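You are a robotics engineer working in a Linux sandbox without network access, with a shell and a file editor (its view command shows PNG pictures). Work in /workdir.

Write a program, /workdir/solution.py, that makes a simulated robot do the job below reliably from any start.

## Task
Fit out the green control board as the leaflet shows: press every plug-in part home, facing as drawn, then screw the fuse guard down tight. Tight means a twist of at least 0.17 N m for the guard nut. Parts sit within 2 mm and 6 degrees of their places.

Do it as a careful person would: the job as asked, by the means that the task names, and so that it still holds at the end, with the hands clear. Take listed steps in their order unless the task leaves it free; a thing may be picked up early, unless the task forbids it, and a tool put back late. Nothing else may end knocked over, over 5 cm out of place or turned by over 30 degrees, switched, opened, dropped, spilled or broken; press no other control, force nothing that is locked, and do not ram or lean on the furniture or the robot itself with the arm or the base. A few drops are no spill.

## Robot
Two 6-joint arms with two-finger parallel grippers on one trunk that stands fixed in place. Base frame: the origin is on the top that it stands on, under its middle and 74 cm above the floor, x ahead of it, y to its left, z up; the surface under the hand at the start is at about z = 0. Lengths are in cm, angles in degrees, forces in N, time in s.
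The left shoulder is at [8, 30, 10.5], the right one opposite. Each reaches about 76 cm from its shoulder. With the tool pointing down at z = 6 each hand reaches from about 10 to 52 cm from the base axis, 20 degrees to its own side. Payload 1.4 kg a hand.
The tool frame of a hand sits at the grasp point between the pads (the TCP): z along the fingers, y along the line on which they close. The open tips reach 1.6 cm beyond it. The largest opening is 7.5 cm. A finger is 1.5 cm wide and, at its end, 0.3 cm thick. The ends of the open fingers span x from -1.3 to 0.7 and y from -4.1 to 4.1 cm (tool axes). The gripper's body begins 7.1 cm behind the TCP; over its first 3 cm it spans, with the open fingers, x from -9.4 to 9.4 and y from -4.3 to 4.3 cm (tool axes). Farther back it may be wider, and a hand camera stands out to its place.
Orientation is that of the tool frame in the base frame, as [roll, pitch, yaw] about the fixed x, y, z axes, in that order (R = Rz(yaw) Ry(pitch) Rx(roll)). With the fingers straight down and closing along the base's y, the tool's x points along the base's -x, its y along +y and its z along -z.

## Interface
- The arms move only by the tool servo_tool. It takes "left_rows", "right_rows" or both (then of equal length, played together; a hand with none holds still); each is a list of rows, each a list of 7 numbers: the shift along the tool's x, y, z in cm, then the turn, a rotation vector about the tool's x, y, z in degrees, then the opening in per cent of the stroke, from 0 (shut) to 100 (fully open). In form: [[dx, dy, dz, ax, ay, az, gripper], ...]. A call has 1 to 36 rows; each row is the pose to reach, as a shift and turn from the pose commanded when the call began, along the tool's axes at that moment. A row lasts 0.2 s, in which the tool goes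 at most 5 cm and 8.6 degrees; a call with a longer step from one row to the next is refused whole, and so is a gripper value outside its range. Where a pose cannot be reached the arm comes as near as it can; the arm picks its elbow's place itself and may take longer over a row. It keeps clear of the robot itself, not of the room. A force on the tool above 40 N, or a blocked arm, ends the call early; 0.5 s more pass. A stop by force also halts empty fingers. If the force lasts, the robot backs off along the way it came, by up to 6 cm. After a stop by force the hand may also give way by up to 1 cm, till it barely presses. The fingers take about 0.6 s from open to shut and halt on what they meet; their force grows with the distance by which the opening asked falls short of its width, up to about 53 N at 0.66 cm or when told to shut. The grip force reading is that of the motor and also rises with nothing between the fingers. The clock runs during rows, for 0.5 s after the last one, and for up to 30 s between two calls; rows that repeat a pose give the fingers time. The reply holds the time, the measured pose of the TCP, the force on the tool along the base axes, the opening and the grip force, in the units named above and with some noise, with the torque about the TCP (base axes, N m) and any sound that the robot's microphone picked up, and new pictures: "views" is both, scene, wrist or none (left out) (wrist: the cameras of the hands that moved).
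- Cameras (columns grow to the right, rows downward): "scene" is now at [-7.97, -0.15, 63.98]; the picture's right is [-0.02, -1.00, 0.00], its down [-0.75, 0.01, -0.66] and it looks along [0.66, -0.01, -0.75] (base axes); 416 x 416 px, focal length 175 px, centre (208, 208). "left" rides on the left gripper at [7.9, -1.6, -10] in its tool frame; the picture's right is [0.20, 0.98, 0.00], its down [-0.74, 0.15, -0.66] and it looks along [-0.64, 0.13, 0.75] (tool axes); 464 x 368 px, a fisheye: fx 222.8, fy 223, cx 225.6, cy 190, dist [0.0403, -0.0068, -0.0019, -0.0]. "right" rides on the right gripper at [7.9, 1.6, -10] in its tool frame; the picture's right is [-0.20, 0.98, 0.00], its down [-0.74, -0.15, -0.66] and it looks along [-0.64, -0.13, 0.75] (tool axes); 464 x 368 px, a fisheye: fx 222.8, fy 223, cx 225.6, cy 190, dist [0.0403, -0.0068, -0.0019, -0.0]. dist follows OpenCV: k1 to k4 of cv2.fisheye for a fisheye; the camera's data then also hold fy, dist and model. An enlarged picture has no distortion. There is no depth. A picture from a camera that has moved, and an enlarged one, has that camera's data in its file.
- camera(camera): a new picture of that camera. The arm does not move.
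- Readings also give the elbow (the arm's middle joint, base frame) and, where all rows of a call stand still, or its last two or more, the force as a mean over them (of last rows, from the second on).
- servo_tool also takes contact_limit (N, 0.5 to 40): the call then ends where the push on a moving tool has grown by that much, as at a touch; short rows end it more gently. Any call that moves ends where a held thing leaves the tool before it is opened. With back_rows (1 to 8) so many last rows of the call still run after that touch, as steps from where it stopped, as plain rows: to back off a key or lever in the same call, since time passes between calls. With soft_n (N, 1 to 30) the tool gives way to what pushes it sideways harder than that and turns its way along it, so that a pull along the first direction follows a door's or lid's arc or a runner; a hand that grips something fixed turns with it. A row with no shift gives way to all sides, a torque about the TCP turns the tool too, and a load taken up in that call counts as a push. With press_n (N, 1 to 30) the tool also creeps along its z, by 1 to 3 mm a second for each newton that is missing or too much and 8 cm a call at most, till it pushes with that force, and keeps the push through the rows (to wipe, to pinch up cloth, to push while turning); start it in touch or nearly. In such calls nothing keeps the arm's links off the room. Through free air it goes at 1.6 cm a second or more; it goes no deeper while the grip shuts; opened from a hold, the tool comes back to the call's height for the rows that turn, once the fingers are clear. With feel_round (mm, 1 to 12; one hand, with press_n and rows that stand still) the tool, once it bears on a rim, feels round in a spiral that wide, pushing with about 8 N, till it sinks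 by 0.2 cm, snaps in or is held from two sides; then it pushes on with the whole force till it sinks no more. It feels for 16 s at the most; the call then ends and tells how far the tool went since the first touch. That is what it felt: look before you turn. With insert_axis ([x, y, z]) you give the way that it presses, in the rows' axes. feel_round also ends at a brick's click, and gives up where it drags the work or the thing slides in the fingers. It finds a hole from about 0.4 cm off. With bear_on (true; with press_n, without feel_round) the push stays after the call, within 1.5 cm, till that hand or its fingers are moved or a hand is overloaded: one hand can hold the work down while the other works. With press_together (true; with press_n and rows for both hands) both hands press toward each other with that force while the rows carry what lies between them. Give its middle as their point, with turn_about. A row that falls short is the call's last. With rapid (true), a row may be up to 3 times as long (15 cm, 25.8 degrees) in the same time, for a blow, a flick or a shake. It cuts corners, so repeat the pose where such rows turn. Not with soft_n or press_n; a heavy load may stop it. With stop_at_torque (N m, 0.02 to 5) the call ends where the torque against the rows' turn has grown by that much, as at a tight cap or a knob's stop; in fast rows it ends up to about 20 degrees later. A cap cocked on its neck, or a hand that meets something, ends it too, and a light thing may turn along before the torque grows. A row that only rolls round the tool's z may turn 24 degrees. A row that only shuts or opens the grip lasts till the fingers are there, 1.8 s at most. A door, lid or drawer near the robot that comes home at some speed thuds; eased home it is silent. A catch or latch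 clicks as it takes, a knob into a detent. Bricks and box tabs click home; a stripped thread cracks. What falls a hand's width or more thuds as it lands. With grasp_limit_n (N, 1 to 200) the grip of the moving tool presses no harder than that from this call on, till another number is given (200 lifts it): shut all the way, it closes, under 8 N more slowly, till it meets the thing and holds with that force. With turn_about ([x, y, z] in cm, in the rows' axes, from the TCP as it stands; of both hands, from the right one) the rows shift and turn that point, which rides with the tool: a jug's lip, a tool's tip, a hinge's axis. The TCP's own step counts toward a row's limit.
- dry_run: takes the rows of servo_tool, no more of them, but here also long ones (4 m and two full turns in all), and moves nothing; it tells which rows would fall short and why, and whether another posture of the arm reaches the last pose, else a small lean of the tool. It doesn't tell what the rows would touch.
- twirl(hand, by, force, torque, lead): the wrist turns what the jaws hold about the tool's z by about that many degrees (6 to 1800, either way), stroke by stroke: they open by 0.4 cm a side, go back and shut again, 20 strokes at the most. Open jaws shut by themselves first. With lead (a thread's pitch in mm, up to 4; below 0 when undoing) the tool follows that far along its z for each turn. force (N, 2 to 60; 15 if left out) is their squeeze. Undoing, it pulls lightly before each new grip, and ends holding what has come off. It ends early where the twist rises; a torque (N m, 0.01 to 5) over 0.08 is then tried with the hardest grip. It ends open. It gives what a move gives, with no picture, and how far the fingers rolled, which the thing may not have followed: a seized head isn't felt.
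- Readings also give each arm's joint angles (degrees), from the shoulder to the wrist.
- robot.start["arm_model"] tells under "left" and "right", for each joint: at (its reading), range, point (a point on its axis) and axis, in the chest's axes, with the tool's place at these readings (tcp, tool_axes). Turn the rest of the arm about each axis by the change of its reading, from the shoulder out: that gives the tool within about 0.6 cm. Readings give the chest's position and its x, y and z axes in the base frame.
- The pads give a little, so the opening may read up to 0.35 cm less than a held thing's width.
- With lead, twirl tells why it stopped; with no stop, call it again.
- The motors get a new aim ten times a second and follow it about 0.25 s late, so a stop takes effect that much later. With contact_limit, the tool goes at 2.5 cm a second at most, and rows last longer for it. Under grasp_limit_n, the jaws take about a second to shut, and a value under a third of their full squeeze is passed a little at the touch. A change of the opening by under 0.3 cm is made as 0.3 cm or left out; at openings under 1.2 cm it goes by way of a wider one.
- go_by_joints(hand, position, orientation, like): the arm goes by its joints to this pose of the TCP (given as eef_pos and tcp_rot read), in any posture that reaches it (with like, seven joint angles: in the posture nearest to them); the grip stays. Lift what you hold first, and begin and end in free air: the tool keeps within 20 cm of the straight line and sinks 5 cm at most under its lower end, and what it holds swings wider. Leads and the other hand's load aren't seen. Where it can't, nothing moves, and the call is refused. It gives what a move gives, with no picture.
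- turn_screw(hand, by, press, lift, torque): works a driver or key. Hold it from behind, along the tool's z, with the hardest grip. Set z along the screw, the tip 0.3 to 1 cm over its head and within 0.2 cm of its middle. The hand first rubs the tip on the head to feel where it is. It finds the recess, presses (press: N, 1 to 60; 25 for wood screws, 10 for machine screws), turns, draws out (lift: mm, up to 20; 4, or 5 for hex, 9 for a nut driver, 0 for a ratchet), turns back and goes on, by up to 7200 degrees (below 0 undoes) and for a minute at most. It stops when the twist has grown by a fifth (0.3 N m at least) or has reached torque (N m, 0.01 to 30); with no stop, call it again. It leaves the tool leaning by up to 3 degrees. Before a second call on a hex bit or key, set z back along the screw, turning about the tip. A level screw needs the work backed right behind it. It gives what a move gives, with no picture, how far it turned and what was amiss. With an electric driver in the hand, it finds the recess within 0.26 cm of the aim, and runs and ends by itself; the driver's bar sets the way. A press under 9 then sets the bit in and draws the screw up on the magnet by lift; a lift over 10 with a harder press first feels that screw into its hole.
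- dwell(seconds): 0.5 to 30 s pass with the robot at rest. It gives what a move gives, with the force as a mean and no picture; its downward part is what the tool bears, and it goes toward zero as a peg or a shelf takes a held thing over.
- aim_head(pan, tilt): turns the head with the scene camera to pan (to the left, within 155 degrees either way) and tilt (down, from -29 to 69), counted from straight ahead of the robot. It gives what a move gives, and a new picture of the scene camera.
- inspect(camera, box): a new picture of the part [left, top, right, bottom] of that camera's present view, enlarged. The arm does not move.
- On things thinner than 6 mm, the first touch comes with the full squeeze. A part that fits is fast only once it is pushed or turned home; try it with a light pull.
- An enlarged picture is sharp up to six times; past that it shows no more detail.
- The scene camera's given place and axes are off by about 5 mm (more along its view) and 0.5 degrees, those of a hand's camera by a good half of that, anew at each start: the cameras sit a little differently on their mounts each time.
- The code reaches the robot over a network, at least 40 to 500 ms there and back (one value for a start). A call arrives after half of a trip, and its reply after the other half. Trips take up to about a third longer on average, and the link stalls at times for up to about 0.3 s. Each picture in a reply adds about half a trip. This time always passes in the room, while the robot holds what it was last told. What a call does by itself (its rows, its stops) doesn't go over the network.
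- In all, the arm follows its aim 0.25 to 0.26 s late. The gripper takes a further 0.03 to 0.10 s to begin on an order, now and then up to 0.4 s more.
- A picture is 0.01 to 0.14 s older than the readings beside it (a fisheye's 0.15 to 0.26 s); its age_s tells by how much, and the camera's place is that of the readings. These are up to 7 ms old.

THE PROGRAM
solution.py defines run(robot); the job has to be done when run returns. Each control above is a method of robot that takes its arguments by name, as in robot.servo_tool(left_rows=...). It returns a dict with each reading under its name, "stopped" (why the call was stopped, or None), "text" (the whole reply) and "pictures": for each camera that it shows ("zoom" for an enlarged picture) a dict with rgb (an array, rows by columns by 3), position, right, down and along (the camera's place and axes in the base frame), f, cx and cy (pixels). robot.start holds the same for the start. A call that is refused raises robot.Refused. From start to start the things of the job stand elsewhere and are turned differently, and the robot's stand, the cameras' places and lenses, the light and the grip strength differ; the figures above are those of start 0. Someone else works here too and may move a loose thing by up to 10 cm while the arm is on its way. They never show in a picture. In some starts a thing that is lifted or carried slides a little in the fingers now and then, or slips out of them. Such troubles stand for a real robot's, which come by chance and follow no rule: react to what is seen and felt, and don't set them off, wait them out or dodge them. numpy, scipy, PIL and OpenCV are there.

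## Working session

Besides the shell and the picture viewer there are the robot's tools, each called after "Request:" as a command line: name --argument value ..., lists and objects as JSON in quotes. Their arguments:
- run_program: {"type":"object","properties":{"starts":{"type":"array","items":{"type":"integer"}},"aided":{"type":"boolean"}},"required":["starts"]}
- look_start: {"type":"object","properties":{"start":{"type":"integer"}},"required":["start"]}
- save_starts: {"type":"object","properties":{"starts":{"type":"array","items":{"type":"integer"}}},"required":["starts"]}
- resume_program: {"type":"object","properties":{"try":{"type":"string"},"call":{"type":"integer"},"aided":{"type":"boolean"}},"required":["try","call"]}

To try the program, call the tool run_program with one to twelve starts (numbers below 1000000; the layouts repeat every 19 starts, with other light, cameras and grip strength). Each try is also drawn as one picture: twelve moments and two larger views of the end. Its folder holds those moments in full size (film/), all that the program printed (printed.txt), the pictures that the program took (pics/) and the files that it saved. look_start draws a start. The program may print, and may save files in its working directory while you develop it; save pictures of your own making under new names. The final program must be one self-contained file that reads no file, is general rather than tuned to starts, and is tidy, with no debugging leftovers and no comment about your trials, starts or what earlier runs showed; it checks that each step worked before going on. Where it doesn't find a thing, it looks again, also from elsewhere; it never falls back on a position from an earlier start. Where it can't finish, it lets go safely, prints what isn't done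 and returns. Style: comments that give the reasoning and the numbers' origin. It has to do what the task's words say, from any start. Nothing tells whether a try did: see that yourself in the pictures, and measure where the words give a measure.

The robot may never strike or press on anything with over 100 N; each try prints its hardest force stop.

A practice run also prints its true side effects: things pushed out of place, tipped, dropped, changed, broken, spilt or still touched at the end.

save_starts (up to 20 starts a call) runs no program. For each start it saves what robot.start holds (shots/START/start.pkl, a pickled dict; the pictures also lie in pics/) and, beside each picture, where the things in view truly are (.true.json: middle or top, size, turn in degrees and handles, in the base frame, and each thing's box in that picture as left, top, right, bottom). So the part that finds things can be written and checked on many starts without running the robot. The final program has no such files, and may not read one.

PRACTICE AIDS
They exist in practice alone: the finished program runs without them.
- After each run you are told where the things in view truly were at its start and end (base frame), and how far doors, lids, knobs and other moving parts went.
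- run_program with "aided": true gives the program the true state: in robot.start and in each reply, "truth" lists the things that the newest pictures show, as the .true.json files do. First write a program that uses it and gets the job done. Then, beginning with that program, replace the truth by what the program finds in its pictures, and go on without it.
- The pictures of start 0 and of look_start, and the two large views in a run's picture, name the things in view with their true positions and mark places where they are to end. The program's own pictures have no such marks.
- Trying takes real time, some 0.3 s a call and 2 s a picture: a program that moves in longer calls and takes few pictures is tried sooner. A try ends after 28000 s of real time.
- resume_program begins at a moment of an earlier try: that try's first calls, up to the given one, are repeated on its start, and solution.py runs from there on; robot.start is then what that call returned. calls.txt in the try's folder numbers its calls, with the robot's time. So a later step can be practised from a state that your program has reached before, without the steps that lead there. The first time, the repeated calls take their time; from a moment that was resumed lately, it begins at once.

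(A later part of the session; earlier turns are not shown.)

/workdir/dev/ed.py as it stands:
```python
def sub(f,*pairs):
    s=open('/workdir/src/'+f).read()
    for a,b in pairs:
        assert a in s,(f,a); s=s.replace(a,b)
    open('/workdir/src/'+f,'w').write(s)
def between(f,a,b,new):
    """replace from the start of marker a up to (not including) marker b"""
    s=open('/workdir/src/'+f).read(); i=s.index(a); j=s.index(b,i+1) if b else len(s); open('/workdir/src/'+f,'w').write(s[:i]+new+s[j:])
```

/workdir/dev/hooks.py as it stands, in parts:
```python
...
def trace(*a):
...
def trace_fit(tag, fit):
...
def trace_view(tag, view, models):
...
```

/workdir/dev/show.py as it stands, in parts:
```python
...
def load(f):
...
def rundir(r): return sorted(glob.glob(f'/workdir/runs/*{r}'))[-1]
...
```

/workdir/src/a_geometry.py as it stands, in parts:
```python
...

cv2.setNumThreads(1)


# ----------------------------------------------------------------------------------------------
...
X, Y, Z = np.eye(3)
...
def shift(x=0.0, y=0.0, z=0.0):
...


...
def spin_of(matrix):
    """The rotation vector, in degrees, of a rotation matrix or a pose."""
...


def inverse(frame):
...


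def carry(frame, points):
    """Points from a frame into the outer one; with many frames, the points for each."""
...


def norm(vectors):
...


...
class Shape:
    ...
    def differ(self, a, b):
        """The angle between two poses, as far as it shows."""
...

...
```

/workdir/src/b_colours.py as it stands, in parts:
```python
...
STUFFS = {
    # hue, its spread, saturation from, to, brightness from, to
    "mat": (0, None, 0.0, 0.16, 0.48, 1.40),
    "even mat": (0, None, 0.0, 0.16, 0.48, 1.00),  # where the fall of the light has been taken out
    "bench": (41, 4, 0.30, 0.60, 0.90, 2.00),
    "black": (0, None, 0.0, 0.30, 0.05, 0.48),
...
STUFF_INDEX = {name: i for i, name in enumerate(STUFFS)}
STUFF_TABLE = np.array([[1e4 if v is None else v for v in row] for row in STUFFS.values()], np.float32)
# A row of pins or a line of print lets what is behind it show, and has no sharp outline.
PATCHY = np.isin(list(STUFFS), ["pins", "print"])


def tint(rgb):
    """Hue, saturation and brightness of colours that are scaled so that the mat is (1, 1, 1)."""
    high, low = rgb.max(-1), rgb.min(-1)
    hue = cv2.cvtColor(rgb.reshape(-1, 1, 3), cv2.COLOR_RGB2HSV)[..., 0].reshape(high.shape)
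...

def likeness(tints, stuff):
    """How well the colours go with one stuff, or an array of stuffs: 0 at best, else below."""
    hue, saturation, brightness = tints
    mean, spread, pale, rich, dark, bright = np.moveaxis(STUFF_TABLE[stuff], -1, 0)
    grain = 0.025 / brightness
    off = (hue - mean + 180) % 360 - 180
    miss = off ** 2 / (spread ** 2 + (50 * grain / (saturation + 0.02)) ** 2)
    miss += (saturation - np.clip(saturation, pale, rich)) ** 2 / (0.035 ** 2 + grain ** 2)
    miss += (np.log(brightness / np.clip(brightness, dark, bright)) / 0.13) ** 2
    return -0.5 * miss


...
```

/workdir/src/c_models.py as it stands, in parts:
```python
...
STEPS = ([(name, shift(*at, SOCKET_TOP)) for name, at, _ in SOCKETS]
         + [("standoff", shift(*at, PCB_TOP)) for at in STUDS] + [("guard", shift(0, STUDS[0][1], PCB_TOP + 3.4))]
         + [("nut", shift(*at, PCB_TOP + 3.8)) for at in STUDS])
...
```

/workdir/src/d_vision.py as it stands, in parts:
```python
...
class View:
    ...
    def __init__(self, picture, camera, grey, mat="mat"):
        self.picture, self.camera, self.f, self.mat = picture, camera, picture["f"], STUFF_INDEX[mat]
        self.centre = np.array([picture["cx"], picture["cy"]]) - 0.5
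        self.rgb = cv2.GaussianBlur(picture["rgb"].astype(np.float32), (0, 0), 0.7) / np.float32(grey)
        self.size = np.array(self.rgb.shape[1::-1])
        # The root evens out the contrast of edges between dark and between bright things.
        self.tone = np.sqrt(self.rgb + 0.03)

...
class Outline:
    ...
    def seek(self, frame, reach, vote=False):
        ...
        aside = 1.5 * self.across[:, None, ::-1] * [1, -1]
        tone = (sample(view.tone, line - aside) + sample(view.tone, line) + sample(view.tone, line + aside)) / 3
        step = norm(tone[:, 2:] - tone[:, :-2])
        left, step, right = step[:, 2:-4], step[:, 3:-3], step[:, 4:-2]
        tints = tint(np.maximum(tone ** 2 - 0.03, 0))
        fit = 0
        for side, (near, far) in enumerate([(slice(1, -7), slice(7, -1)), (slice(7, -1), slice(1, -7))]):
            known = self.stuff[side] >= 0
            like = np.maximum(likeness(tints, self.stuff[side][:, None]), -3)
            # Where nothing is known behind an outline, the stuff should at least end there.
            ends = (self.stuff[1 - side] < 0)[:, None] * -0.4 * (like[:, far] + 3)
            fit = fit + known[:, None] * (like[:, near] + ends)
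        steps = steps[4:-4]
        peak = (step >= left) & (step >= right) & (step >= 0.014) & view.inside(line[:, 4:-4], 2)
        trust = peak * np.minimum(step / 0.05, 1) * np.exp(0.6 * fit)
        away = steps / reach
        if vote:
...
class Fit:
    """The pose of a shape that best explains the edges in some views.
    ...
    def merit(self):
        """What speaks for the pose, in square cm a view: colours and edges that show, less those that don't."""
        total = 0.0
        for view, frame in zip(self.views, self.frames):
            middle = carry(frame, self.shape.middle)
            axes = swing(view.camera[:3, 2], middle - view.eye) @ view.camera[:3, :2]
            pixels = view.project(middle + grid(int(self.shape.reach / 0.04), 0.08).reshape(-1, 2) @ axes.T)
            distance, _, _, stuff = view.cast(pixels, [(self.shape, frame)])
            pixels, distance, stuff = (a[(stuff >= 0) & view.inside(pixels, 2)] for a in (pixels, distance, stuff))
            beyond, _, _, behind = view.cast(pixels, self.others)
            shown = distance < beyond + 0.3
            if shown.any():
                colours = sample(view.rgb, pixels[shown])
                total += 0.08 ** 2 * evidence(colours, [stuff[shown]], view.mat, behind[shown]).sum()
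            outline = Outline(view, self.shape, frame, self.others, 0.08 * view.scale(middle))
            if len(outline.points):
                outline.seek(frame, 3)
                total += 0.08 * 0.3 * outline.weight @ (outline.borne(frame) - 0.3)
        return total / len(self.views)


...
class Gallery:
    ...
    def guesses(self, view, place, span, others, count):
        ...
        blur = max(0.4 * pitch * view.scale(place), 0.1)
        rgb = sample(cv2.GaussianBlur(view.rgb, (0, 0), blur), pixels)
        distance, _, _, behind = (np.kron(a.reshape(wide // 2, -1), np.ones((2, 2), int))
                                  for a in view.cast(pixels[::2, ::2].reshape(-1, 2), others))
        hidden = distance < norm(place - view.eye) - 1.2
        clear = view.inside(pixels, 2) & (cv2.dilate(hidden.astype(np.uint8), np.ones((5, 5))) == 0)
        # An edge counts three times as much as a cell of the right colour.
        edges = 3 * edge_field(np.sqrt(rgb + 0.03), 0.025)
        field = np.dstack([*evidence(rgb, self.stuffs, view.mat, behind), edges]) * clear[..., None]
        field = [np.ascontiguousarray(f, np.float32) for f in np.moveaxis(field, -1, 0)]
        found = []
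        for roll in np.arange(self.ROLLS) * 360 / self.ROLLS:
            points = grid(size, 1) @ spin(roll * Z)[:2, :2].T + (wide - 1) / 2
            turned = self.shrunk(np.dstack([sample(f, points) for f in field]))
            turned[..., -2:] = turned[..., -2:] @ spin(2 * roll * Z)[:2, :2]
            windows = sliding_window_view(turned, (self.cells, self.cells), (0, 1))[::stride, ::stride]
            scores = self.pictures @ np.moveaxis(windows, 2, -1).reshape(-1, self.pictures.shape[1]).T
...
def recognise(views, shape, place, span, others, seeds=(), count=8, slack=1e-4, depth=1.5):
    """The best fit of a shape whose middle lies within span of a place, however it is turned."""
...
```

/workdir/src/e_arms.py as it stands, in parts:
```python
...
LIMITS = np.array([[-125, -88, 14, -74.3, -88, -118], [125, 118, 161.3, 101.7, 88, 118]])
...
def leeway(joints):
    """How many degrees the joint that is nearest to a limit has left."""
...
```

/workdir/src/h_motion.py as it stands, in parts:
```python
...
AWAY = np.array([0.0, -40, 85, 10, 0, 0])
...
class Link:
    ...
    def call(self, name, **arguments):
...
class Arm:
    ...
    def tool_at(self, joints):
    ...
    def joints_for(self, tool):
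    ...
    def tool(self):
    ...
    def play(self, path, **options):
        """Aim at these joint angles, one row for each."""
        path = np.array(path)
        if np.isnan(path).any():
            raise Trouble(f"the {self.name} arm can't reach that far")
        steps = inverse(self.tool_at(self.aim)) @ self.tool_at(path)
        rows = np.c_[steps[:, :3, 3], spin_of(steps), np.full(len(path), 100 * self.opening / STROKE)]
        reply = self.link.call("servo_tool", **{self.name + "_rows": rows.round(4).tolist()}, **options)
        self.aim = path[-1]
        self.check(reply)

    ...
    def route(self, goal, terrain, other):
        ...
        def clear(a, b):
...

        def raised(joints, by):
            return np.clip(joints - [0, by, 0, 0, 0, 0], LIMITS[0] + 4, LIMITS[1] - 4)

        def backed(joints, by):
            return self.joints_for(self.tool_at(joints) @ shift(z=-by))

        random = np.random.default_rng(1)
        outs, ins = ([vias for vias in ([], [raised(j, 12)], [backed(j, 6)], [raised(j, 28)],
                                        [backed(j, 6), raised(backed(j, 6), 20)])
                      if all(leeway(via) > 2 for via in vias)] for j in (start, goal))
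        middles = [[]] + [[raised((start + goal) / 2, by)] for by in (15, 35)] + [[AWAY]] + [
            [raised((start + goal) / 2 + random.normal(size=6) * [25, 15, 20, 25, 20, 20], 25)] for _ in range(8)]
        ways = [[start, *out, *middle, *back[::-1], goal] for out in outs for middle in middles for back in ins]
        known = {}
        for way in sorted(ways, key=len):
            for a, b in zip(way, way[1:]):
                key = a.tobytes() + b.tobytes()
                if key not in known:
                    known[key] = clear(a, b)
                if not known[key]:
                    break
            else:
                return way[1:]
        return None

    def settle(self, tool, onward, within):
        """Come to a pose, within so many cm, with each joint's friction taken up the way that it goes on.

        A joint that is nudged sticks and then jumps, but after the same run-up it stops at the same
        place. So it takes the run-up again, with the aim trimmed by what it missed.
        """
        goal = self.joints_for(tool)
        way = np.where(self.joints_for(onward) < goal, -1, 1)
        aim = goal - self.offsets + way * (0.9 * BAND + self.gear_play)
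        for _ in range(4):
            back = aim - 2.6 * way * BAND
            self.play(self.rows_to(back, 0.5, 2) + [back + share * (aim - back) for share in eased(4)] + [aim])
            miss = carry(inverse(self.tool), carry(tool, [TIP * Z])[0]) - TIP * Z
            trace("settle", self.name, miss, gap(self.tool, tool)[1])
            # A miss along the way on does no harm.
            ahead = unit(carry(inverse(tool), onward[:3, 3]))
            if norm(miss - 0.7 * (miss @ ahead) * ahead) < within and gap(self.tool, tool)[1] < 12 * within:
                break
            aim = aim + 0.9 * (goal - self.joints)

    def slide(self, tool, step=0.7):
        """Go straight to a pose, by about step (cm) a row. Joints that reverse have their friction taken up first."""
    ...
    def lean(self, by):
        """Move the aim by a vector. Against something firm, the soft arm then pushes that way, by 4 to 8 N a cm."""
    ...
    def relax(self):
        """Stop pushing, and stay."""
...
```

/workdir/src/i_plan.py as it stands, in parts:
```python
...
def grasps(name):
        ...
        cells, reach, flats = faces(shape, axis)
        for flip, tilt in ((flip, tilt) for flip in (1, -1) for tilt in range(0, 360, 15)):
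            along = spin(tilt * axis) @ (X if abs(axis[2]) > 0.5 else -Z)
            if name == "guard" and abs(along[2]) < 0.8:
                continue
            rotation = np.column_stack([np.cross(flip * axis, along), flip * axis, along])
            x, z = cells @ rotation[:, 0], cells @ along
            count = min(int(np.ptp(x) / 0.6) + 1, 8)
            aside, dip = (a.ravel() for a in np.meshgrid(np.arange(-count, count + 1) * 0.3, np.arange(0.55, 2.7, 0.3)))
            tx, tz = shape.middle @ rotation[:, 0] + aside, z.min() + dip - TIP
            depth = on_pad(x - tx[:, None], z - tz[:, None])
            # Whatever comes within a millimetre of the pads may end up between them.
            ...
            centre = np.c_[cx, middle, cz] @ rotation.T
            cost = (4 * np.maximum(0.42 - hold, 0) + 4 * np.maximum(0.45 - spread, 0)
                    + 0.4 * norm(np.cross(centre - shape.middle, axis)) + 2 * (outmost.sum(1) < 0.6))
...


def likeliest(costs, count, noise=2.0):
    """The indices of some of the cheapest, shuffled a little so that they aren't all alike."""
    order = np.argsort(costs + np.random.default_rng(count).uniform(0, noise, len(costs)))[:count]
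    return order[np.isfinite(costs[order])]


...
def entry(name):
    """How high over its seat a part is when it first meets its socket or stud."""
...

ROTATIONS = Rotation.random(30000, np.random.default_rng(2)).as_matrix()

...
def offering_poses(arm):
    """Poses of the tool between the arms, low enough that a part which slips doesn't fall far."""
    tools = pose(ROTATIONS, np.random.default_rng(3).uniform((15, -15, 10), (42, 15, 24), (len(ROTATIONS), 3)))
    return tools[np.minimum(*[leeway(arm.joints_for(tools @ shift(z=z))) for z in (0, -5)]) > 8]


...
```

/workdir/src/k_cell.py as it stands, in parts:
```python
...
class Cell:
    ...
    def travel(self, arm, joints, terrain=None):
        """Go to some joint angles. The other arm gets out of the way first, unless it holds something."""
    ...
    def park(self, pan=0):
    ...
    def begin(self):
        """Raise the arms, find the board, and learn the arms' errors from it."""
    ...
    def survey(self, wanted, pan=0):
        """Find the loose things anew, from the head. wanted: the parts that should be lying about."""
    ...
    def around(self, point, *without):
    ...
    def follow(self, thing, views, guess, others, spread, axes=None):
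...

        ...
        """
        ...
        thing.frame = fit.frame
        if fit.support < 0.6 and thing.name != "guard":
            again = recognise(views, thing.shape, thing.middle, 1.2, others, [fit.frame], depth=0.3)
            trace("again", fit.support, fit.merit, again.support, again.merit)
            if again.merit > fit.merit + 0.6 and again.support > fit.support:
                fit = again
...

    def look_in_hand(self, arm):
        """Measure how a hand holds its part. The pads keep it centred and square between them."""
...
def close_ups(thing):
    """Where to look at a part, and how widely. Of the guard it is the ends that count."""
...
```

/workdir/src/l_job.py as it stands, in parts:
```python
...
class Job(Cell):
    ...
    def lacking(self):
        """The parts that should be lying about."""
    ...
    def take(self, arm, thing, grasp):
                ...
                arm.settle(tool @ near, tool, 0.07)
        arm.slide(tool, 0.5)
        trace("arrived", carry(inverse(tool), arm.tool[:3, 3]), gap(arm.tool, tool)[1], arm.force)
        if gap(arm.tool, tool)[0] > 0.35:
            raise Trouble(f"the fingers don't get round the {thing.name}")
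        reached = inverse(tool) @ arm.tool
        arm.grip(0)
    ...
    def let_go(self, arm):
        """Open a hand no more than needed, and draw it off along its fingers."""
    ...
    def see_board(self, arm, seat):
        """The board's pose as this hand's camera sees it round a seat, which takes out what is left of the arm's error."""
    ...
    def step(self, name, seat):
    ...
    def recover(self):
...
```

View /workdir/tmp/a.png

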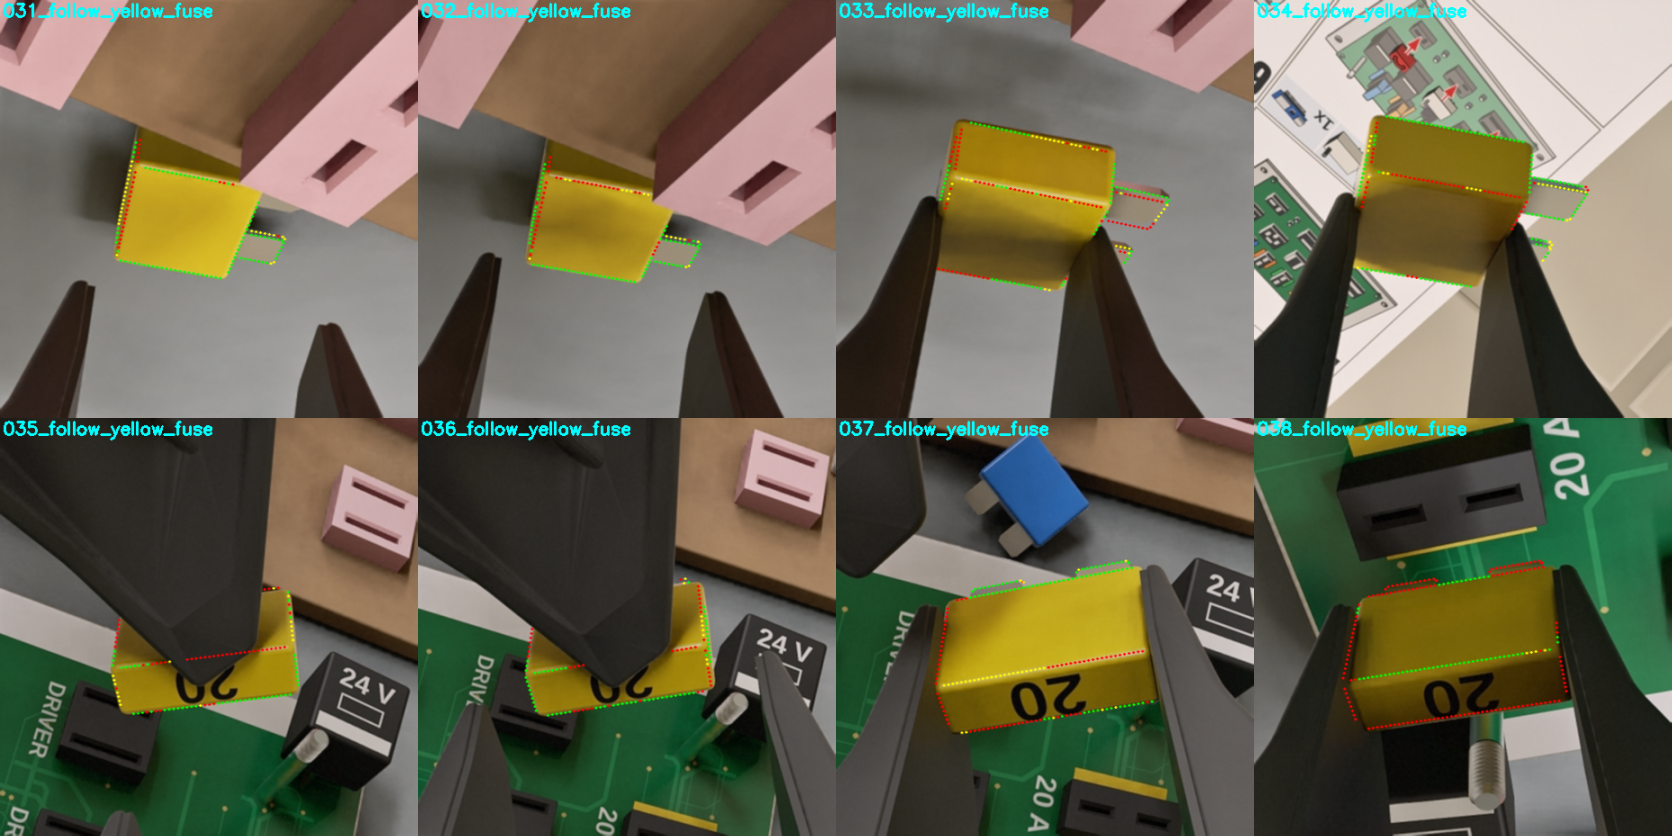

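```bash
cd /workdir/dev && grep -n "likeness\|evidence(\|\.mat\b\|even mat" ../src/*.py | grep -v "^../src/b_" && cat > /tmp/e1.py <<'EOF'
from ed import *
between('b_colours.py','STUFF_TABLE = ','# A row of pins','''STUFF_TABLE = np.array([[1e4 if v is None else v for v in row] for row in STUFFS.values()], np.float32)
# Close under a hand, its shadow darkens a part, sheen pales it, and steel mirrors what is round it.
SHADED = {"black": (0, 1e4, 0.0, 0.35, 0.03, 0.70), "finger": (0, 1e4, 0.0, 0.40, 0.05, 1.10),
          "white": (0, 1e4, 0.0, 0.32, 0.33, 2.10), "steel": (0, 1e4, 0.0, 0.75, 0.10, 2.20),
          "mat": (0, 1e4, 0.0, 0.20, 0.20, 1.40)}
SHADED_TABLE = np.array([SHADED.get(name, row * [1, 1.5, 0.45, 1.05, 0.35, 1.1] - [3, 0, 0, 0, 0, 0])
                         for name, row in zip(STUFFS, STUFF_TABLE)], np.float32)
''')
between('b_colours.py','def likeness',None,'''def likeness(tints, stuff, close=False):
    """How well the colours go with one stuff, or an array of stuffs: 0 at best, else below."""
    hue, saturation, brightness = tints
    grain = 0.025 / brightness

    def miss(table):
        mean, spread, pale, rich, dark, bright = np.moveaxis(table[stuff], -1, 0)
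        return (((hue - mean + 180) % 360 - 180) ** 2 / (spread ** 2 + (50 * grain / (saturation + 0.02)) ** 2)
                + (saturation - np.clip(saturation, pale, rich)) ** 2 / (0.035 ** 2 + grain ** 2)
                + (np.log(brightness / np.clip(brightness, dark, bright)) / 0.13) ** 2)

    return -0.5 * (np.minimum(miss(STUFF_TABLE), miss(SHADED_TABLE) + SHADE[0]) if close else miss(STUFF_TABLE))


def evidence(view, rgb, stuffs, behind):
    """From -1 to 1, for each stuff and colour: is it that, rather than the mat or the stuff behind?"""
    tints = tint(rgb)
    ground = np.exp(np.maximum(likeness(tints, view.mat), likeness(tints, np.where(behind < 0, view.mat, behind))))
    out = np.exp([likeness(tints, stuff, view.close) for stuff in stuffs]) * (2 - ground) - 1
    return np.array([np.where(PATCHY[stuff], np.maximum(o, -0.1), o) for stuff, o in zip(stuffs, out)])
SHADE=[0.8]
''')
sub('d_vision.py',('''        self.centre = np.array([picture["cx"]''','''        self.close = mat == "mat"
        self.centre = np.array([picture["cx"]'''),
('likeness(tints, self.stuff[side][:, None])','likeness(tints, self.stuff[side][:, None], view.close)'),
('evidence(colours, [stuff[shown]], view.mat, behind[shown])','evidence(view, colours, [stuff[shown]], behind[shown])'),
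('evidence(rgb, self.stuffs, view.mat, behind)','evidence(view, rgb, self.stuffs, behind)'))
EOF
PYTHONPATH=. python /tmp/e1.py && cat > f6.py <<'EOF'
from show import *
F=[f for r in ('015_start8','015_start0','015_start2','015_start12') for f in sorted(glob.glob(rundir(r)+'/d/*follow*'))][:40]
D=[load(f) for f in F]
for s in (99,.8,.4):
    SHADE[0]=s; R=[]
    for d in D:
        f=Fit(d['views'],d['shape'],d['frame'],d['others'],.7,(.2,.2,.2,3,3,3)); R.append((f.support,f.merit))
    R=np.array(R); print(s,R[:,0].round(2),R[:,1].round(1))
EOF
python f6.py; ls ../runs/014_start0/d | tail -12
```

```text
../src/d_vision.py:11:        self.picture, self.camera, self.f, self.mat = picture, camera, picture["f"], STUFF_INDEX[mat]
../src/d_vision.py:129:            like = np.maximum(likeness(tints, self.stuff[side][:, None]), -3)
../src/d_vision.py:225:                total += 0.08 ** 2 * evidence(colours, [stuff[shown]], view.mat, behind[shown]).sum()
../src/d_vision.py:291:        field = np.dstack([*evidence(rgb, self.stuffs, view.mat, behind), edges]) * clear[..., None]
../src/d_vision.py:342:    maps = [np.float32(shown * (np.exp(np.max([likeness(tints, STUFF_INDEX[s]) for s in group], 0)) - 0.4))
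../src/f_table.py:122:    return View({**tiles[0], "rgb": rgb}, correction @ camera_pose(tiles[0]), light, "even mat")
../src/f_table.py:163:        expected = np.maximum(likeness(self.tints, view.mat), likeness(self.tints, STUFF_INDEX["bench"]))
../src/f_table.py:166:            expected = np.where(near, np.maximum(expected, likeness(self.tints, kind)), expected)
../src/f_table.py:246:            for place in self.spots(np.exp(likeness(self.tints, STUFF_INDEX[stuff])), *areas, 2 * wanted.count(name) + 5):
99 [0.79 0.74 0.66 0.46 0.67 0.62 0.67 0.55 0.28 0.28 0.3  0.29 0.75 0.6  0.8  0.62 0.58 0.69 0.59 0.7  0.69 0.5  0.65 0.69 0.79 0.6  0.58 0.7  0.6  0.71 0.71 0.25 0.65
 0.68 0.53 0.66 0.65 0.8  0.6  0.8 ] [ 6.3  1.9  0.2 -1.6 -1.  -0.7 -0.6  2.2 -0.9 -1.  -0.6 -0.6  5.7  5.9  5.9  6.9  2.2  7.1  3.5  6.3  5.9  1.9  6.3  6.5  5.9  7.4  3.2  7.2  3.6  6.4  5.7  0.4  6.2
  6.1  1.8  6.4  6.6  6.   7.4  6. ]
0.8 [0.81 0.75 0.75 0.74 0.74 0.76 0.77 0.56 0.65 0.62 0.61 0.6  0.8  0.6  0.86 0.62 0.57 0.71 0.68 0.71 0.8  0.47 0.77 0.57 0.86 0.65 0.57 0.72 0.67 0.69 0.83 0.25 0.72
 0.77 0.47 0.75 0.63 0.86 0.61 0.84] [7.4 2.8 1.8 1.6 1.1 0.7 0.7 3.3 1.8 1.7 1.8 1.8 6.9 6.4 7.3 7.2 2.7 7.9 5.1 7.  7.4 1.9 7.5 6.3 7.4 7.8 3.6 7.9 5.1 7.  7.2 0.8 7.1 7.4 2.  7.4 6.6 7.4 7.7 7.3]
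0.4 [0.83 0.77 0.73 0.78 0.75 0.76 0.74 0.57 0.68 0.67 0.63 0.62 0.81 0.61 0.87 0.63 0.59 0.7  0.62 0.7  0.81 0.49 0.76 0.62 0.86 0.67 0.57 0.63 0.61 0.69 0.84 0.34 0.72
 0.79 0.48 0.75 0.63 0.85 0.62 0.85] [7.9 3.6 2.6 2.6 2.1 1.5 1.5 4.1 2.8 2.6 2.9 2.8 7.4 7.  7.8 7.6 3.6 8.1 5.9 7.4 7.8 2.3 7.9 7.1 7.8 8.  4.  7.8 5.9 7.4 7.7 1.4 7.4 7.9 2.3 7.8 7.1 7.8 8.  7.8]
0034_part_yellow_fuse.pkl
0035_part_driver.pkl
0036_part_arming_plug.pkl
0037_part_standoff.pkl
0038_part_blue_fuse.pkl
0039_part_nut.pkl
0040_part_radio.pkl
0041_part_standoff.pkl
0042_part_processor.pkl
0043_part_arming_plug.pkl
0044_part_orange_fuse.pkl
0045_part_nut.pkl
```

```bash
cd /workdir/dev && cat > f7.py <<'EOF'
from show import *
K=sys.argv[1:]
F=[f for k in K for f in sorted(glob.glob(rundir(f'014_start{k}')+'/d/*part*'))]
for f in F:
    d=load(f); m=carry(d['frame'],d['shape'].middle); out=[]
    for s in (99,.6):
        SHADE[0]=s
        r=recognise(d['views'][:2],d['shape'],m+[.3,-.3,.2],1.6,d['others'],[],slack=.12)
        out.append('%.2f %5.1f d %.2f a %3.0f'%(r.support,r.merit,norm(carry(r.frame,d['shape'].middle)-m),d['shape'].differ(r.frame,d['frame'])))
    print(os.path.basename(f)[10:-4].ljust(12),'%.2f'%d['support'],*out,sep=' | ')
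EOF
(python f7.py 0 2 > ../tmp/o1.txt & python f7.py 5 12 > ../tmp/o2.txt; wait); cat ../tmp/o1.txt ../tmp/o2.txt
```

```text
Traceback (most recent call last):
  File "/workdir/dev/f7.py", line 10, in <module>
    print(os.path.basename(f)[10:-4].ljust(12),'%.2f'%d['support'],*out,sep=' | ')
                                                      ~^^^^^^^^^^^
KeyError: 'support'
Traceback (most recent call last):
  File "/workdir/dev/f7.py", line 10, in <module>
    print(os.path.basename(f)[10:-4].ljust(12),'%.2f'%d['support'],*out,sep=' | ')
                                                      ~^^^^^^^^^^^
KeyError: 'support'
```

```bash
cd /workdir/dev && sed -i "s/'%.2f'%d\['support'\],//" f7.py && (python f7.py 0 2 > ../tmp/o1.txt & python f7.py 5 12 > ../tmp/o2.txt; wait); cat ../tmp/o1.txt ../tmp/o2.txt
```

```text
radio        | 0.79   3.4 d 1.12 a  48 | 0.55   3.0 d 0.99 a  53
driver       | 0.77   5.5 d 0.82 a  12 | 0.78   6.0 d 0.81 a  12
driver       | 0.60   2.5 d 0.57 a   2 | 0.77   4.4 d 0.56 a   2
processor    | 0.78   8.7 d 0.91 a   4 | 0.87  11.4 d 0.91 a   4
relay        | 0.64   8.6 d 1.60 a   6 | 0.69   9.3 d 1.28 a   7
green_fuse   | 0.72   6.3 d 0.60 a   3 | 0.76   7.1 d 0.62 a   3
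yellow_fuse  | 0.75   6.1 d 0.75 a   4 | 0.81   7.4 d 0.71 a   5
driver       | 0.73   5.7 d 0.29 a   6 | 0.77   6.3 d 0.29 a   6
arming_plug  | 0.67   6.6 d 0.30 a  90 | 0.72   7.5 d 0.30 a  89
standoff     | 0.47   1.8 d 1.51 a  44 | 0.37   2.6 d 1.61 a  14
blue_fuse    | 0.30  -1.1 d 0.36 a  91 | 0.73   3.8 d 0.68 a   3
nut          | 0.79   6.1 d 0.59 a 135 | 0.75   6.0 d 0.43 a 135
radio        | 0.56   5.2 d 0.58 a  50 | 0.87   6.8 d 0.85 a  49
standoff     | 0.75   1.8 d 1.50 a   6 | 0.68   1.9 d 1.53 a   8
processor    | 0.65   4.2 d 0.84 a   4 | 0.88   9.9 d 0.81 a   4
arming_plug  | 0.69   6.3 d 0.48 a  90 | 0.77   7.3 d 0.48 a  90
orange_fuse  | 0.70   5.3 d 0.61 a 113 | 0.81   7.5 d 0.62 a 113
nut          | 0.77   5.5 d 0.36 a   6 | 0.77   5.6 d 0.36 a   6
green_fuse   | 0.80   6.9 d 0.78 a  41 | 0.84   7.5 d 0.80 a  41
yellow_fuse  | 0.74   6.9 d 1.46 a  88 | 0.85   8.4 d 1.37 a  88
blue_fuse    | 0.65   6.8 d 0.51 a   6 | 0.76   7.7 d 0.55 a   6
driver       | 0.86   6.4 d 0.32 a   2 | 0.87   6.8 d 0.32 a   2
processor    | 0.75   8.8 d 0.75 a   4 | 0.83  10.8 d 0.78 a   4
driver       | 0.86   5.4 d 0.33 a   2 | 0.87   5.9 d 0.32 a   2
driver       | 0.78   4.9 d 0.36 a   4 | 0.83   5.9 d 0.34 a   4
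relay        | 0.95  12.3 d 0.71 a   3 | 0.95  12.6 d 0.71 a   3
relay        | 0.84  11.1 d 0.51 a   2 | 0.88  11.6 d 0.52 a   2
orange_fuse  | 0.62   5.3 d 0.71 a   3 | 0.76   6.6 d 0.68 a   4
radio        | 0.89   3.0 d 1.00 a   4 | 0.89   3.5 d 1.00 a   4
driver       | 0.76   6.2 d 0.38 a   6 | 0.78   6.6 d 0.38 a   6
blue_fuse    | 0.69   3.5 d 0.91 a   7 | 0.85   5.2 d 0.59 a   5
standoff     | 0.79   2.0 d 0.79 a   5 | 0.80   2.1 d 0.86 a   3
green_fuse   | 0.28   0.7 d 0.45 a  53 | 0.51   1.5 d 0.42 a  61
processor    | 0.73   7.7 d 0.42 a   3 | 0.86  10.6 d 0.43 a   3
relay        | 0.90  12.7 d 0.35 a   4 | 0.93  13.0 d 0.35 a   4
relay        | 0.95  12.4 d 0.42 a   2 | 0.96  12.6 d 0.42 a   2
blue_fuse    | 0.64   1.7 d 0.46 a   5 | 0.76   4.4 d 0.46 a   4
nut          | 0.77   5.6 d 0.53 a 153 | 0.74   5.6 d 0.42 a 152
driver       | 0.67   5.9 d 0.76 a   6 | 0.70   6.5 d 0.76 a   6
standoff     | 0.80   1.6 d 1.69 a   3 | 0.79   2.2 d 1.70 a   5
driver       | 0.60   5.6 d 0.81 a   4 | 0.65   6.1 d 0.83 a   4
relay        | 0.60   7.2 d 0.50 a   5 | 0.65   8.1 d 0.50 a   5
standoff     | 0.55   0.9 d 1.29 a   5 | 0.54   0.9 d 1.29 a   5
yellow_fuse  | 0.79   7.2 d 0.82 a  86 | 0.87   8.2 d 0.61 a  87
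relay        | 0.85  12.9 d 0.50 a   1 | 0.87  13.1 d 0.49 a   1
blue_fuse    | 0.66   1.3 d 0.40 a  17 | 0.81   6.1 d 0.44 a  15
yellow_fuse  | 0.70   2.8 d 0.46 a   3 | 0.81   4.6 d 0.42 a   2
driver       | 0.64   5.3 d 0.88 a   2 | 0.66   5.6 d 0.89 a   2
green_fuse   | 0.62   0.5 d 0.42 a  10 | 0.79   3.9 d 0.56 a  10
relay        | 0.87   8.4 d 0.65 a   0 | 0.92   9.4 d 0.64 a   0
relay        | 0.92   8.8 d 0.85 a   2 | 0.92   9.1 d 0.86 a   2
arming_plug  | 0.67   6.0 d 0.59 a   2 | 0.73   6.5 d 0.59 a   2
standoff     | 0.03   0.6 d 2.40 a  57 | 0.07   1.3 d 1.86 a  40
processor    | 0.71   6.1 d 0.99 a  45 | 0.88   9.1 d 1.00 a  45
blue_fuse    | 0.70   5.4 d 0.51 a  13 | 0.85   7.2 d 0.62 a  13
nut          | 0.63   3.6 d 0.20 a   4 | 0.67   3.9 d 0.14 a   5
processor    | 0.65   7.3 d 1.26 a  44 | 0.73   8.6 d 1.16 a  47
driver       | 0.57   2.8 d 1.06 a  45 | 0.61   3.2 d 1.06 a  45
nut          | 0.76   5.8 d 0.49 a  47 | 0.74   5.8 d 0.39 a  48
standoff     | 0.76   2.1 d 1.73 a   6 | 0.83   2.5 d 1.83 a   6
green_fuse   | 0.58   1.6 d 0.63 a  12 | 0.82   6.7 d 0.68 a  10
relay        | 0.90  11.8 d 1.14 a   2 | 0.90  12.1 d 1.14 a   2
driver       | 0.49   2.8 d 1.04 a   4 | 0.55   3.3 d 1.05 a   4Traceback (most recent call last):
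  File "/workdir/dev/f7.py", line 8, in <module>
    r=recognise(d['views'][:2],d['shape'],m+[.3,-.3,.2],1.6,d['others'],[],slack=.12)
  File "/workdir/src/d_vision.py", line 325, in recognise
    return max(fits, key=lambda fit: fit.merit)
ValueError: max() iterable argument is empty
```

```bash
cd /workdir/dev && cat > /tmp/e2.py <<'EOF'
from ed import *
sub('b_colours.py',('SHADE=[0.8]\n',''),('SHADE[0]','0.6'))
sub('k_cell.py',('again.merit > fit.merit + 0.6 and again.support > fit.support:','again.merit > fit.merit + 1.2 and again.support > fit.support + 0.1:'),
 ('fit.support < 0.6 and thing.name','fit.support < 0.55 and thing.name'))
sub('i_plan.py',('np.arange(0.55, 2.7, 0.3)','np.arange(0.7, 2.7, 0.3)'),('4 * np.maximum(0.42 - hold, 0)','10 * np.maximum(0.42 - hold, 0)'),
 ('np.random.default_rng(count).uniform','CHANCE.uniform'),('Rotation.random(30000, np.random.default_rng(2))','Rotation.random(30000, CHANCE)'),
 ('np.random.default_rng(3).uniform','CHANCE.uniform'))
sub('a_geometry.py',('cv2.setNumThreads(1)\n','cv2.setNumThreads(1)\nCHANCE = np.random.default_rng(0)\n'))
between('h_motion.py','        def raised(joints, by):','    def settle','''        def raised(joints, by):
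            return np.clip(joints - [0, by, 0, 0, 0, 0], LIMITS[0] + 4, LIMITS[1] - 4)

        if clear(start, goal):
            return [goal]
        # Ways grow from both ends, first as a person would lift or back off and then by chance, till two meet.
        outs, ins = [[start]], [[goal]]
        for n in range(240):
            ways, far_ways = (outs, ins) if n % 2 else (ins, outs)
            way = ways[0 if n < 6 else CHANCE.integers(len(ways))]
            via = [raised(way[-1], 12), self.joints_for(self.tool_at(way[-1]) @ shift(z=-6)), raised(way[-1], 28), AWAY,
                   *raised(way[-1] + CHANCE.normal(size=(4, 6)) * [25, 15, 20, 25, 20, 20], 10)][n // 2 % 8]
            if leeway(via) > 2 and clear(way[-1], via):
                ways.append([*way, via])
                for far_way in sorted(far_ways, key=lambda w: 20 * len(w) + np.abs(w[-1] - via).max())[:4]:
                    if clear(via, far_way[-1]):
                        whole = [*way, via, *far_way[::-1]][::1 if n % 2 else -1]
                        for i in range(len(whole) - 2, 0, -1):
                            if len(whole) > 3 and clear(whole[i - 1], whole[i + 1]):
                                del whole[i]
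                        return whole[1:]
        return None

''')
sub('l_job.py',('''        arm.slide(tool, 0.5)
''','''        arm.slide(tool, 0.5)
        short = carry(inverse(arm.tool), tool[:3, 3])[2]
        if short > 0.12:
            arm.lean(short * tool[:3, 2])
'''))
EOF
PYTHONPATH=. python /tmp/e2.py && cat > ../tmp/x3.py <<'EOF'
import os
_k=int(os.getcwd().split('start')[-1])
ALL=STEPS
PICK={8:[0,4,7],2:[9,10,11],0:[12,13,14,15,16],12:[12,13,14,15,16]}[_k]
def _runx(self):
    self.begin()
    self.survey(self.lacking())
    for i in PICK:
        name,seat=STEPS[i]
        for _ in range(4):
            trace("STEP", name, self.link.reply["clock"])
            try:
                if self.step(name, seat): break
            except Trouble as trouble:
                trace("TROUBLE", trouble)
                self.recover()
        else:
            if any(a.held for a in self.arms): return
    self.park()
Job.run=_runx
def snd(r): return r['text'][r['text'].find('sound')-20:][:120] if 'sound' in r['text'] else ''
def put_in(self, arm, seat):
    thing = arm.held; name=thing.name
    hover = shift(z=entry(name) + 0.6) @ seat
    self.travel(arm, arm.joints_for(shift(z=1.2) @ self.board.frame @ hover @ arm.grasp.frame))
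    for look in range(3):
        if not self.look_in_hand(arm):
            return False
        board = self.see_board(arm, seat)
        off = inverse(board @ hover) @ arm.load
        trace("hover", off[:3, 3], spin_of(off))
        if look and norm(off[:2, 3]) < 0.05 and norm(spin_of(off)) < 1:
            break
        arm.settle(board @ hover @ arm.grasp.frame, board @ seat @ arm.grasp.frame, 0.04)
    free = arm.force
    def tell(tag):
        off = inverse(board @ seat) @ arm.load
        trace(tag, off[:3, 3], spin_of(off), arm.force - free, snd(arm.link.reply)); return off[2,3]
    def shot(tag):
        for point,half in close_ups(thing): trace_view(tag, arm.look(carry(arm.load,point),half+.5), [(thing.shape, arm.load), (self.board.shape, board)])
    tell('start')
    arm.slide(board @ shift(z=entry(name) - 0.3) @ seat @ arm.grasp.frame, 0.3)
    plug = name not in ("standoff", "guard", "nut")
    for _ in range(16):
        z=tell('push')
        if (arm.force - free)[2] > (9 if plug else 6): break
        arm.lean(-0.4 * Z if plug or name!='standoff' else -.7*Z)
    shot('touch')
    if name!='nut' and z>entry(name)-.35:
        r=self.link.call('servo_tool',**{arm.name+'_rows':[[0,0,0,0,0,0,0]]*3},press_n=14 if plug else 8,feel_round=3,insert_axis=(-Z@arm.tool[:3,:3]).tolist())
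        trace('FEEL',r['text'][:50],r['text'][-330:].replace('\n',' | ')); tell('felt'); shot('felt')
        for _ in range(8):
            if (arm.force - free)[2]<3: break
            arm.aim=arm.read; arm.lean(max((arm.force - free)[2]/9,.3)*Z); tell('ease')
        arm.aim=arm.read; arm.aim_known=False
    if plug:
        for _ in range(12):
            arm.lean(-0.5*Z); tell('press')
            if (arm.force - free)[2] > 28: break
        shot('pushed')
    if name=='nut':
        arm.relax(); tell('relaxed')
        for _ in range(3):
            r=self.link.call('twirl',hand=arm.name,by=1080,force=15,torque=.25,lead=1.0)
            trace('TWIRL',r['text'].replace('\n',' | ')[:100],'...',r['text'].replace('\n',' | ')[-400:]); tell('twirled'); shot('twirled')
            if 'twist' in r['text']: break
        arm.aim=arm.read; arm.aim_known=False; arm.grasp=replace(arm.grasp,wide=3.4)
    else:
        arm.relax(); tell('relaxed')
    self.let_go(arm)
    board = self.see_board(arm, seat)
    fit = Fit([arm.look(carry(board @ seat, p), h + .5) for p,h in close_ups(thing)], thing.shape, board @ seat,
              self.around(thing.middle, thing) + [arm.fingers], 0.8, (0.03, 0.03, 0.5, 3, 3, 3))
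    trace_fit("seated", fit)
    off = inverse(board @ seat) @ fit.frame
    trace("seated", off[:3, 3], spin_of(off))
    thing.frame, thing.loose = self.board.frame @ seat, False
    return True
Job.put_in=put_in
EOF
cd .. && python dev/build.py 1100 tmp/x3.py
```

```text
2291 lines
```

Request:
run_program --starts '[8,2,0,12]'

```text
start 8: the program ran to its end; ended at 270 s after 178 calls; force stops 0; side effects: none; picture: runs/016_start8/film.png
truly, at the start (base frame, cm): white standoff middle [19.4, -39.1, 1.7], turned -117.0 degrees; fuse guard middle [31.6, -35.4, 2.3], turned -90.0 degrees; yellow fuse middle [43.7, 19.9, 0.5], turned 17.0 degrees; green fuse middle [41.0, 29.3, 1.0], turned 70.0 degrees; orange fuse middle [46.4, 12.8, 0.5], turned 100.0 degrees; blue fuse middle [27.3, 6.4, 1.0], turned -90.0 degrees; driver module middle [42.5, 3.9, 1.4], turned -112.0 degrees; driver module middle [15.8, 24.7, 1.4], turned 16.0 degrees; driver module middle [18.8, 6.6, 1.4], turned -176.0 degrees; cube relay middle [19.2, -6.0, 3.1], turned 103.0 degrees; cube relay middle [33.2, 2.4, 3.1], turned -5.0 degrees; processor module middle [16.3, 7.9, 1.1], turned -113.0 degrees; radio module middle [37.0, 14.1, 2.2], turned 177.0 degrees; arming plug middle [31.0, 19.2, 2.3], turned 83.0 degrees; guard nut middle [25.9, -22.7, 0.8], turned -86.0 degrees; guard nut middle [23.6, -48.6, 0.8], turned 97.0 degrees
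truly, at the end (base frame, cm): white standoff middle [18.1, -42.8, 1.7], turned 111.0 degrees; fuse guard middle [31.6, -35.4, 2.3], turned -90.0 degrees; yellow fuse middle [31.7, -3.2, 3.1], turned 90.0 degrees; green fuse middle [41.0, 29.3, 1.0], turned 70.0 degrees; orange fuse middle [46.4, 12.8, 0.5], turned 100.0 degrees; blue fuse middle [27.3, 6.4, 1.0], turned -90.0 degrees; driver module middle [42.5, 3.9, 1.4], turned -112.0 degrees; driver module middle [15.8, 24.7, 1.4], turned 16.0 degrees; driver module middle [18.8, 6.6, 1.4], turned -176.0 degrees; cube relay middle [19.2, -6.0, 3.1], turned 103.0 degrees; cube relay middle [33.2, 2.4, 3.1], turned -5.0 degrees; processor module middle [16.3, 7.9, 1.1], turned -113.0 degrees; radio module middle [37.0, 14.1, 2.2], turned 177.0 degrees; arming plug middle [31.0, 19.2, 2.3], turned 83.0 degrees; guard nut middle [23.6, -48.6, 0.8], turned 97.0 degrees; module board middle [30.5, 17.6, 1.1], turned -90.0 degrees
^
  File "solution.py", line 2125, in step
    return self.put_in(arm, seats[index])
           ~~~~~~~~~~~^^^^^^^^^^^^^^^^^^^
  File "solution.py", line 2225, in put_in
    board = self.see_board(arm, seat)
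  File "solution.py", line 2073, in see_board
    others = self.around(place, self.board) + [arm.fingers] + [(arm.held.shape, arm.load)] * bool(arm.held)
                                                                ^^^^^^^^^^^^^^
AttributeError: 'NoneType' object has no attribute 'shape'

start 2: the program ran to its end; ended at 372 s after 230 calls; force stops 0; side effects: none; picture: runs/016_start2/film.png
truly, at the start (base frame, cm): white standoff middle [41.9, -12.8, 1.7], turned -21.0 degrees; white standoff middle [39.9, -35.7, 1.7], turned -35.0 degrees; fuse guard middle [25.8, -49.7, 2.3], turned -110.0 degrees; yellow fuse middle [47.1, 18.1, 0.5], turned 20.0 degrees; green fuse middle [30.3, -4.0, 0.5], turned 67.0 degrees; orange fuse middle [39.9, -29.5, 0.5], turned -2.0 degrees; blue fuse middle [29.0, -11.8, 2.5], turned 102.0 degrees; driver module middle [41.5, -3.8, 1.4], turned 42.0 degrees; driver module middle [32.4, 21.2, 1.4], turned -146.0 degrees; driver module middle [37.4, -10.1, 1.0], turned -154.0 degrees; cube relay middle [39.8, 7.3, 3.0], turned -131.0 degrees; cube relay middle [13.9, 12.6, 1.7], turned 24.0 degrees; processor module middle [16.5, 19.3, 1.1], turned -90.0 degrees; radio module middle [42.7, -18.7, 1.1], turned 150.0 degrees; arming plug middle [15.7, -24.9, 0.7], turned -45.0 degrees; guard nut middle [36.2, -23.3, 0.8], turned 89.0 degrees
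truly, at the end (base frame, cm): fuse guard middle [25.8, -49.7, 2.3], turned -110.0 degrees; yellow fuse middle [47.1, 18.1, 0.5], turned 20.0 degrees; green fuse middle [30.3, -4.0, 0.5], turned 67.0 degrees; blue fuse middle [29.0, -11.8, 2.5], turned 102.0 degrees; driver module middle [41.5, -3.8, 1.4], turned 42.0 degrees; driver module middle [32.4, 21.2, 1.4], turned -146.0 degrees; cube relay middle [39.8, 7.3, 3.0], turned -131.0 degrees; cube relay middle [13.9, 12.6, 1.7], turned 24.0 degrees; processor module middle [16.5, 19.3, 1.1], turned -90.0 degrees; radio module middle [21.3, -19.4, 3.6], turned -90.0 degrees; arming plug middle [15.7, -24.9, 0.7], turned -45.0 degrees; guard nut middle [37.9, -43.9, 0.8], turned 142.0 degrees; module board middle [30.5, 7.7, 1.1], turned -90.0 degrees; guard board middle [22.4, -48.4, 1.2], turned -110.0 degrees; control board leaflet middle [58.0, -29.7, 13.3], turned -87.0 degrees
^
  File "solution.py", line 2125, in step
    return self.put_in(arm, seats[index])
           ~~~~~~~~~~~^^^^^^^^^^^^^^^^^^^
  File "solution.py", line 2225, in put_in
    board = self.see_board(arm, seat)
  File "solution.py", line 2073, in see_board
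    others = self.around(place, self.board) + [arm.fingers] + [(arm.held.shape, arm.load)] * bool(arm.held)
                                                                ^^^^^^^^^^^^^^
AttributeError: 'NoneType' object has no attribute 'shape'

start 0: the program ran to its end; ended at 176 s after 113 calls; force stops 0; side effects: cb post1 is still touched; picture: runs/016_start0/film.png
truly, at the start (base frame, cm): white standoff middle [26.8, -15.4, 2.3], turned -126.0 degrees; white standoff middle [22.6, -35.7, 1.7], turned 45.0 degrees; fuse guard middle [36.6, -30.4, 2.3], turned -90.0 degrees; yellow fuse middle [51.9, 21.3, 0.5], turned 101.0 degrees; green fuse middle [41.6, 41.1, 0.5], turned 111.0 degrees; orange fuse middle [48.4, -11.3, 0.5], turned -171.0 degrees; blue fuse middle [43.6, 9.9, 0.5], turned 146.0 degrees; driver module middle [48.0, 30.3, 1.3], turned -1.0 degrees; driver module middle [25.8, 38.4, 1.4], turned -159.0 degrees; driver module middle [50.7, 29.2, 1.4], turned -169.0 degrees; cube relay middle [27.7, 35.3, 1.8], turned 89.0 degrees; cube relay middle [48.7, 12.1, 1.7], turned 96.0 degrees; processor module middle [19.2, 11.9, 1.1], turned 144.0 degrees; radio module middle [42.3, 0.7, 1.1], turned -52.0 degrees; arming plug middle [51.0, -1.1, 0.7], turned 114.0 degrees; guard nut middle [44.3, -23.0, 0.8], turned -16.0 degrees
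truly, at the end (base frame, cm): white standoff middle [37.4, 5.2, 8.3], turned 132.0 degrees; fuse guard middle [36.6, -30.4, 2.3], turned -90.0 degrees; yellow fuse middle [51.9, 21.3, 0.5], turned 101.0 degrees; green fuse middle [41.6, 41.1, 0.5], turned 111.0 degrees; orange fuse middle [48.4, -11.3, 0.5], turned -171.0 degrees; blue fuse middle [43.6, 9.9, 0.5], turned 146.0 degrees; driver module middle [48.0, 30.3, 1.3], turned -1.0 degrees; driver module middle [25.8, 38.4, 1.4], turned -159.0 degrees; driver module middle [50.7, 29.2, 1.4], turned -169.0 degrees; cube relay middle [27.7, 35.3, 1.8], turned 89.0 degrees; cube relay middle [48.7, 12.1, 1.7], turned 96.0 degrees; processor module middle [19.2, 11.9, 1.1], turned 144.0 degrees; radio module middle [42.3, 0.7, 1.1], turned -52.0 degrees; arming plug middle [51.0, -1.1, 0.7], turned 114.0 degrees; guard nut middle [44.3, -23.0, 0.8], turned -16.0 degrees; module board middle [35.5, 22.6, 1.1], turned -90.0 degrees

start 12: the program ran to its end; ended at 372 s after 246 calls; force stops 0; side effects: none; picture: runs/016_start12/film.png
truly, at the start (base frame, cm): white standoff middle [43.3, -28.5, 1.7], turned -44.0 degrees; white standoff middle [41.7, -22.4, 1.7], turned -100.0 degrees; fuse guard middle [34.7, -52.7, 2.3], turned -91.0 degrees; yellow fuse middle [27.5, -10.5, 1.1], turned -85.0 degrees; green fuse middle [10.0, -12.1, 0.5], turned -71.0 degrees; orange fuse middle [22.6, -31.2, 1.4], turned 180.0 degrees; blue fuse middle [11.9, 3.3, 0.5], turned 147.0 degrees; driver module middle [35.6, 2.3, 2.5], turned 90.0 degrees; driver module middle [27.4, 3.2, 2.1], turned -16.0 degrees; driver module middle [44.9, -21.4, 1.4], turned -159.0 degrees; cube relay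 middle [20.4, -6.9, 1.7], turned -105.0 degrees; cube relay middle [28.8, 17.6, 1.7], turned 37.0 degrees; processor module middle [23.3, 13.8, 1.0], turned 2.0 degrees; radio module middle [20.6, -12.8, 1.2], turned -119.0 degrees; arming plug middle [48.5, 9.9, 0.7], turned -23.0 degrees; guard nut middle [20.3, -36.1, 0.8], turned -141.0 degrees
truly, at the end (base frame, cm): white standoff middle [43.3, -28.5, 1.7], turned -44.0 degrees; white standoff middle [41.7, -22.4, 1.7], turned -100.0 degrees; fuse guard middle [36.7, -23.3, 4.0], turned 90.0 degrees; yellow fuse middle [27.5, -10.5, 1.1], turned -85.0 degrees; green fuse middle [10.0, -12.1, 0.5], turned -71.0 degrees; orange fuse middle [22.6, -31.2, 1.4], turned 180.0 degrees; blue fuse middle [11.9, 3.3, 0.5], turned 147.0 degrees; driver module middle [35.6, 2.3, 2.5], turned 90.0 degrees; driver module middle [27.4, 3.2, 2.1], turned -16.0 degrees; driver module middle [44.9, -21.4, 1.4], turned -159.0 degrees; cube relay middle [20.4, -6.9, 1.7], turned -105.0 degrees; cube relay middle [28.8, 17.6, 1.7], turned 37.0 degrees; processor module middle [23.3, 13.8, 1.0], turned 2.0 degrees; radio module middle [20.6, -12.8, 1.2], turned -119.0 degrees; arming plug middle [48.5, 9.9, 0.7], turned -23.0 degrees; guard nut middle [20.3, -36.1, 0.8], turned -141.0 degrees
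^
  File "solution.py", line 2125, in step
    return self.put_in(arm, seats[index])
           ~~~~~~~~~~~^^^^^^^^^^^^^^^^^^^
  File "solution.py", line 2225, in put_in
    board = self.see_board(arm, seat)
  File "solution.py", line 2073, in see_board
    others = self.around(place, self.board) + [arm.fingers] + [(arm.held.shape, arm.load)] * bool(arm.held)
                                                                ^^^^^^^^^^^^^^
AttributeError: 'NoneType' object has no attribute 'shape'
```

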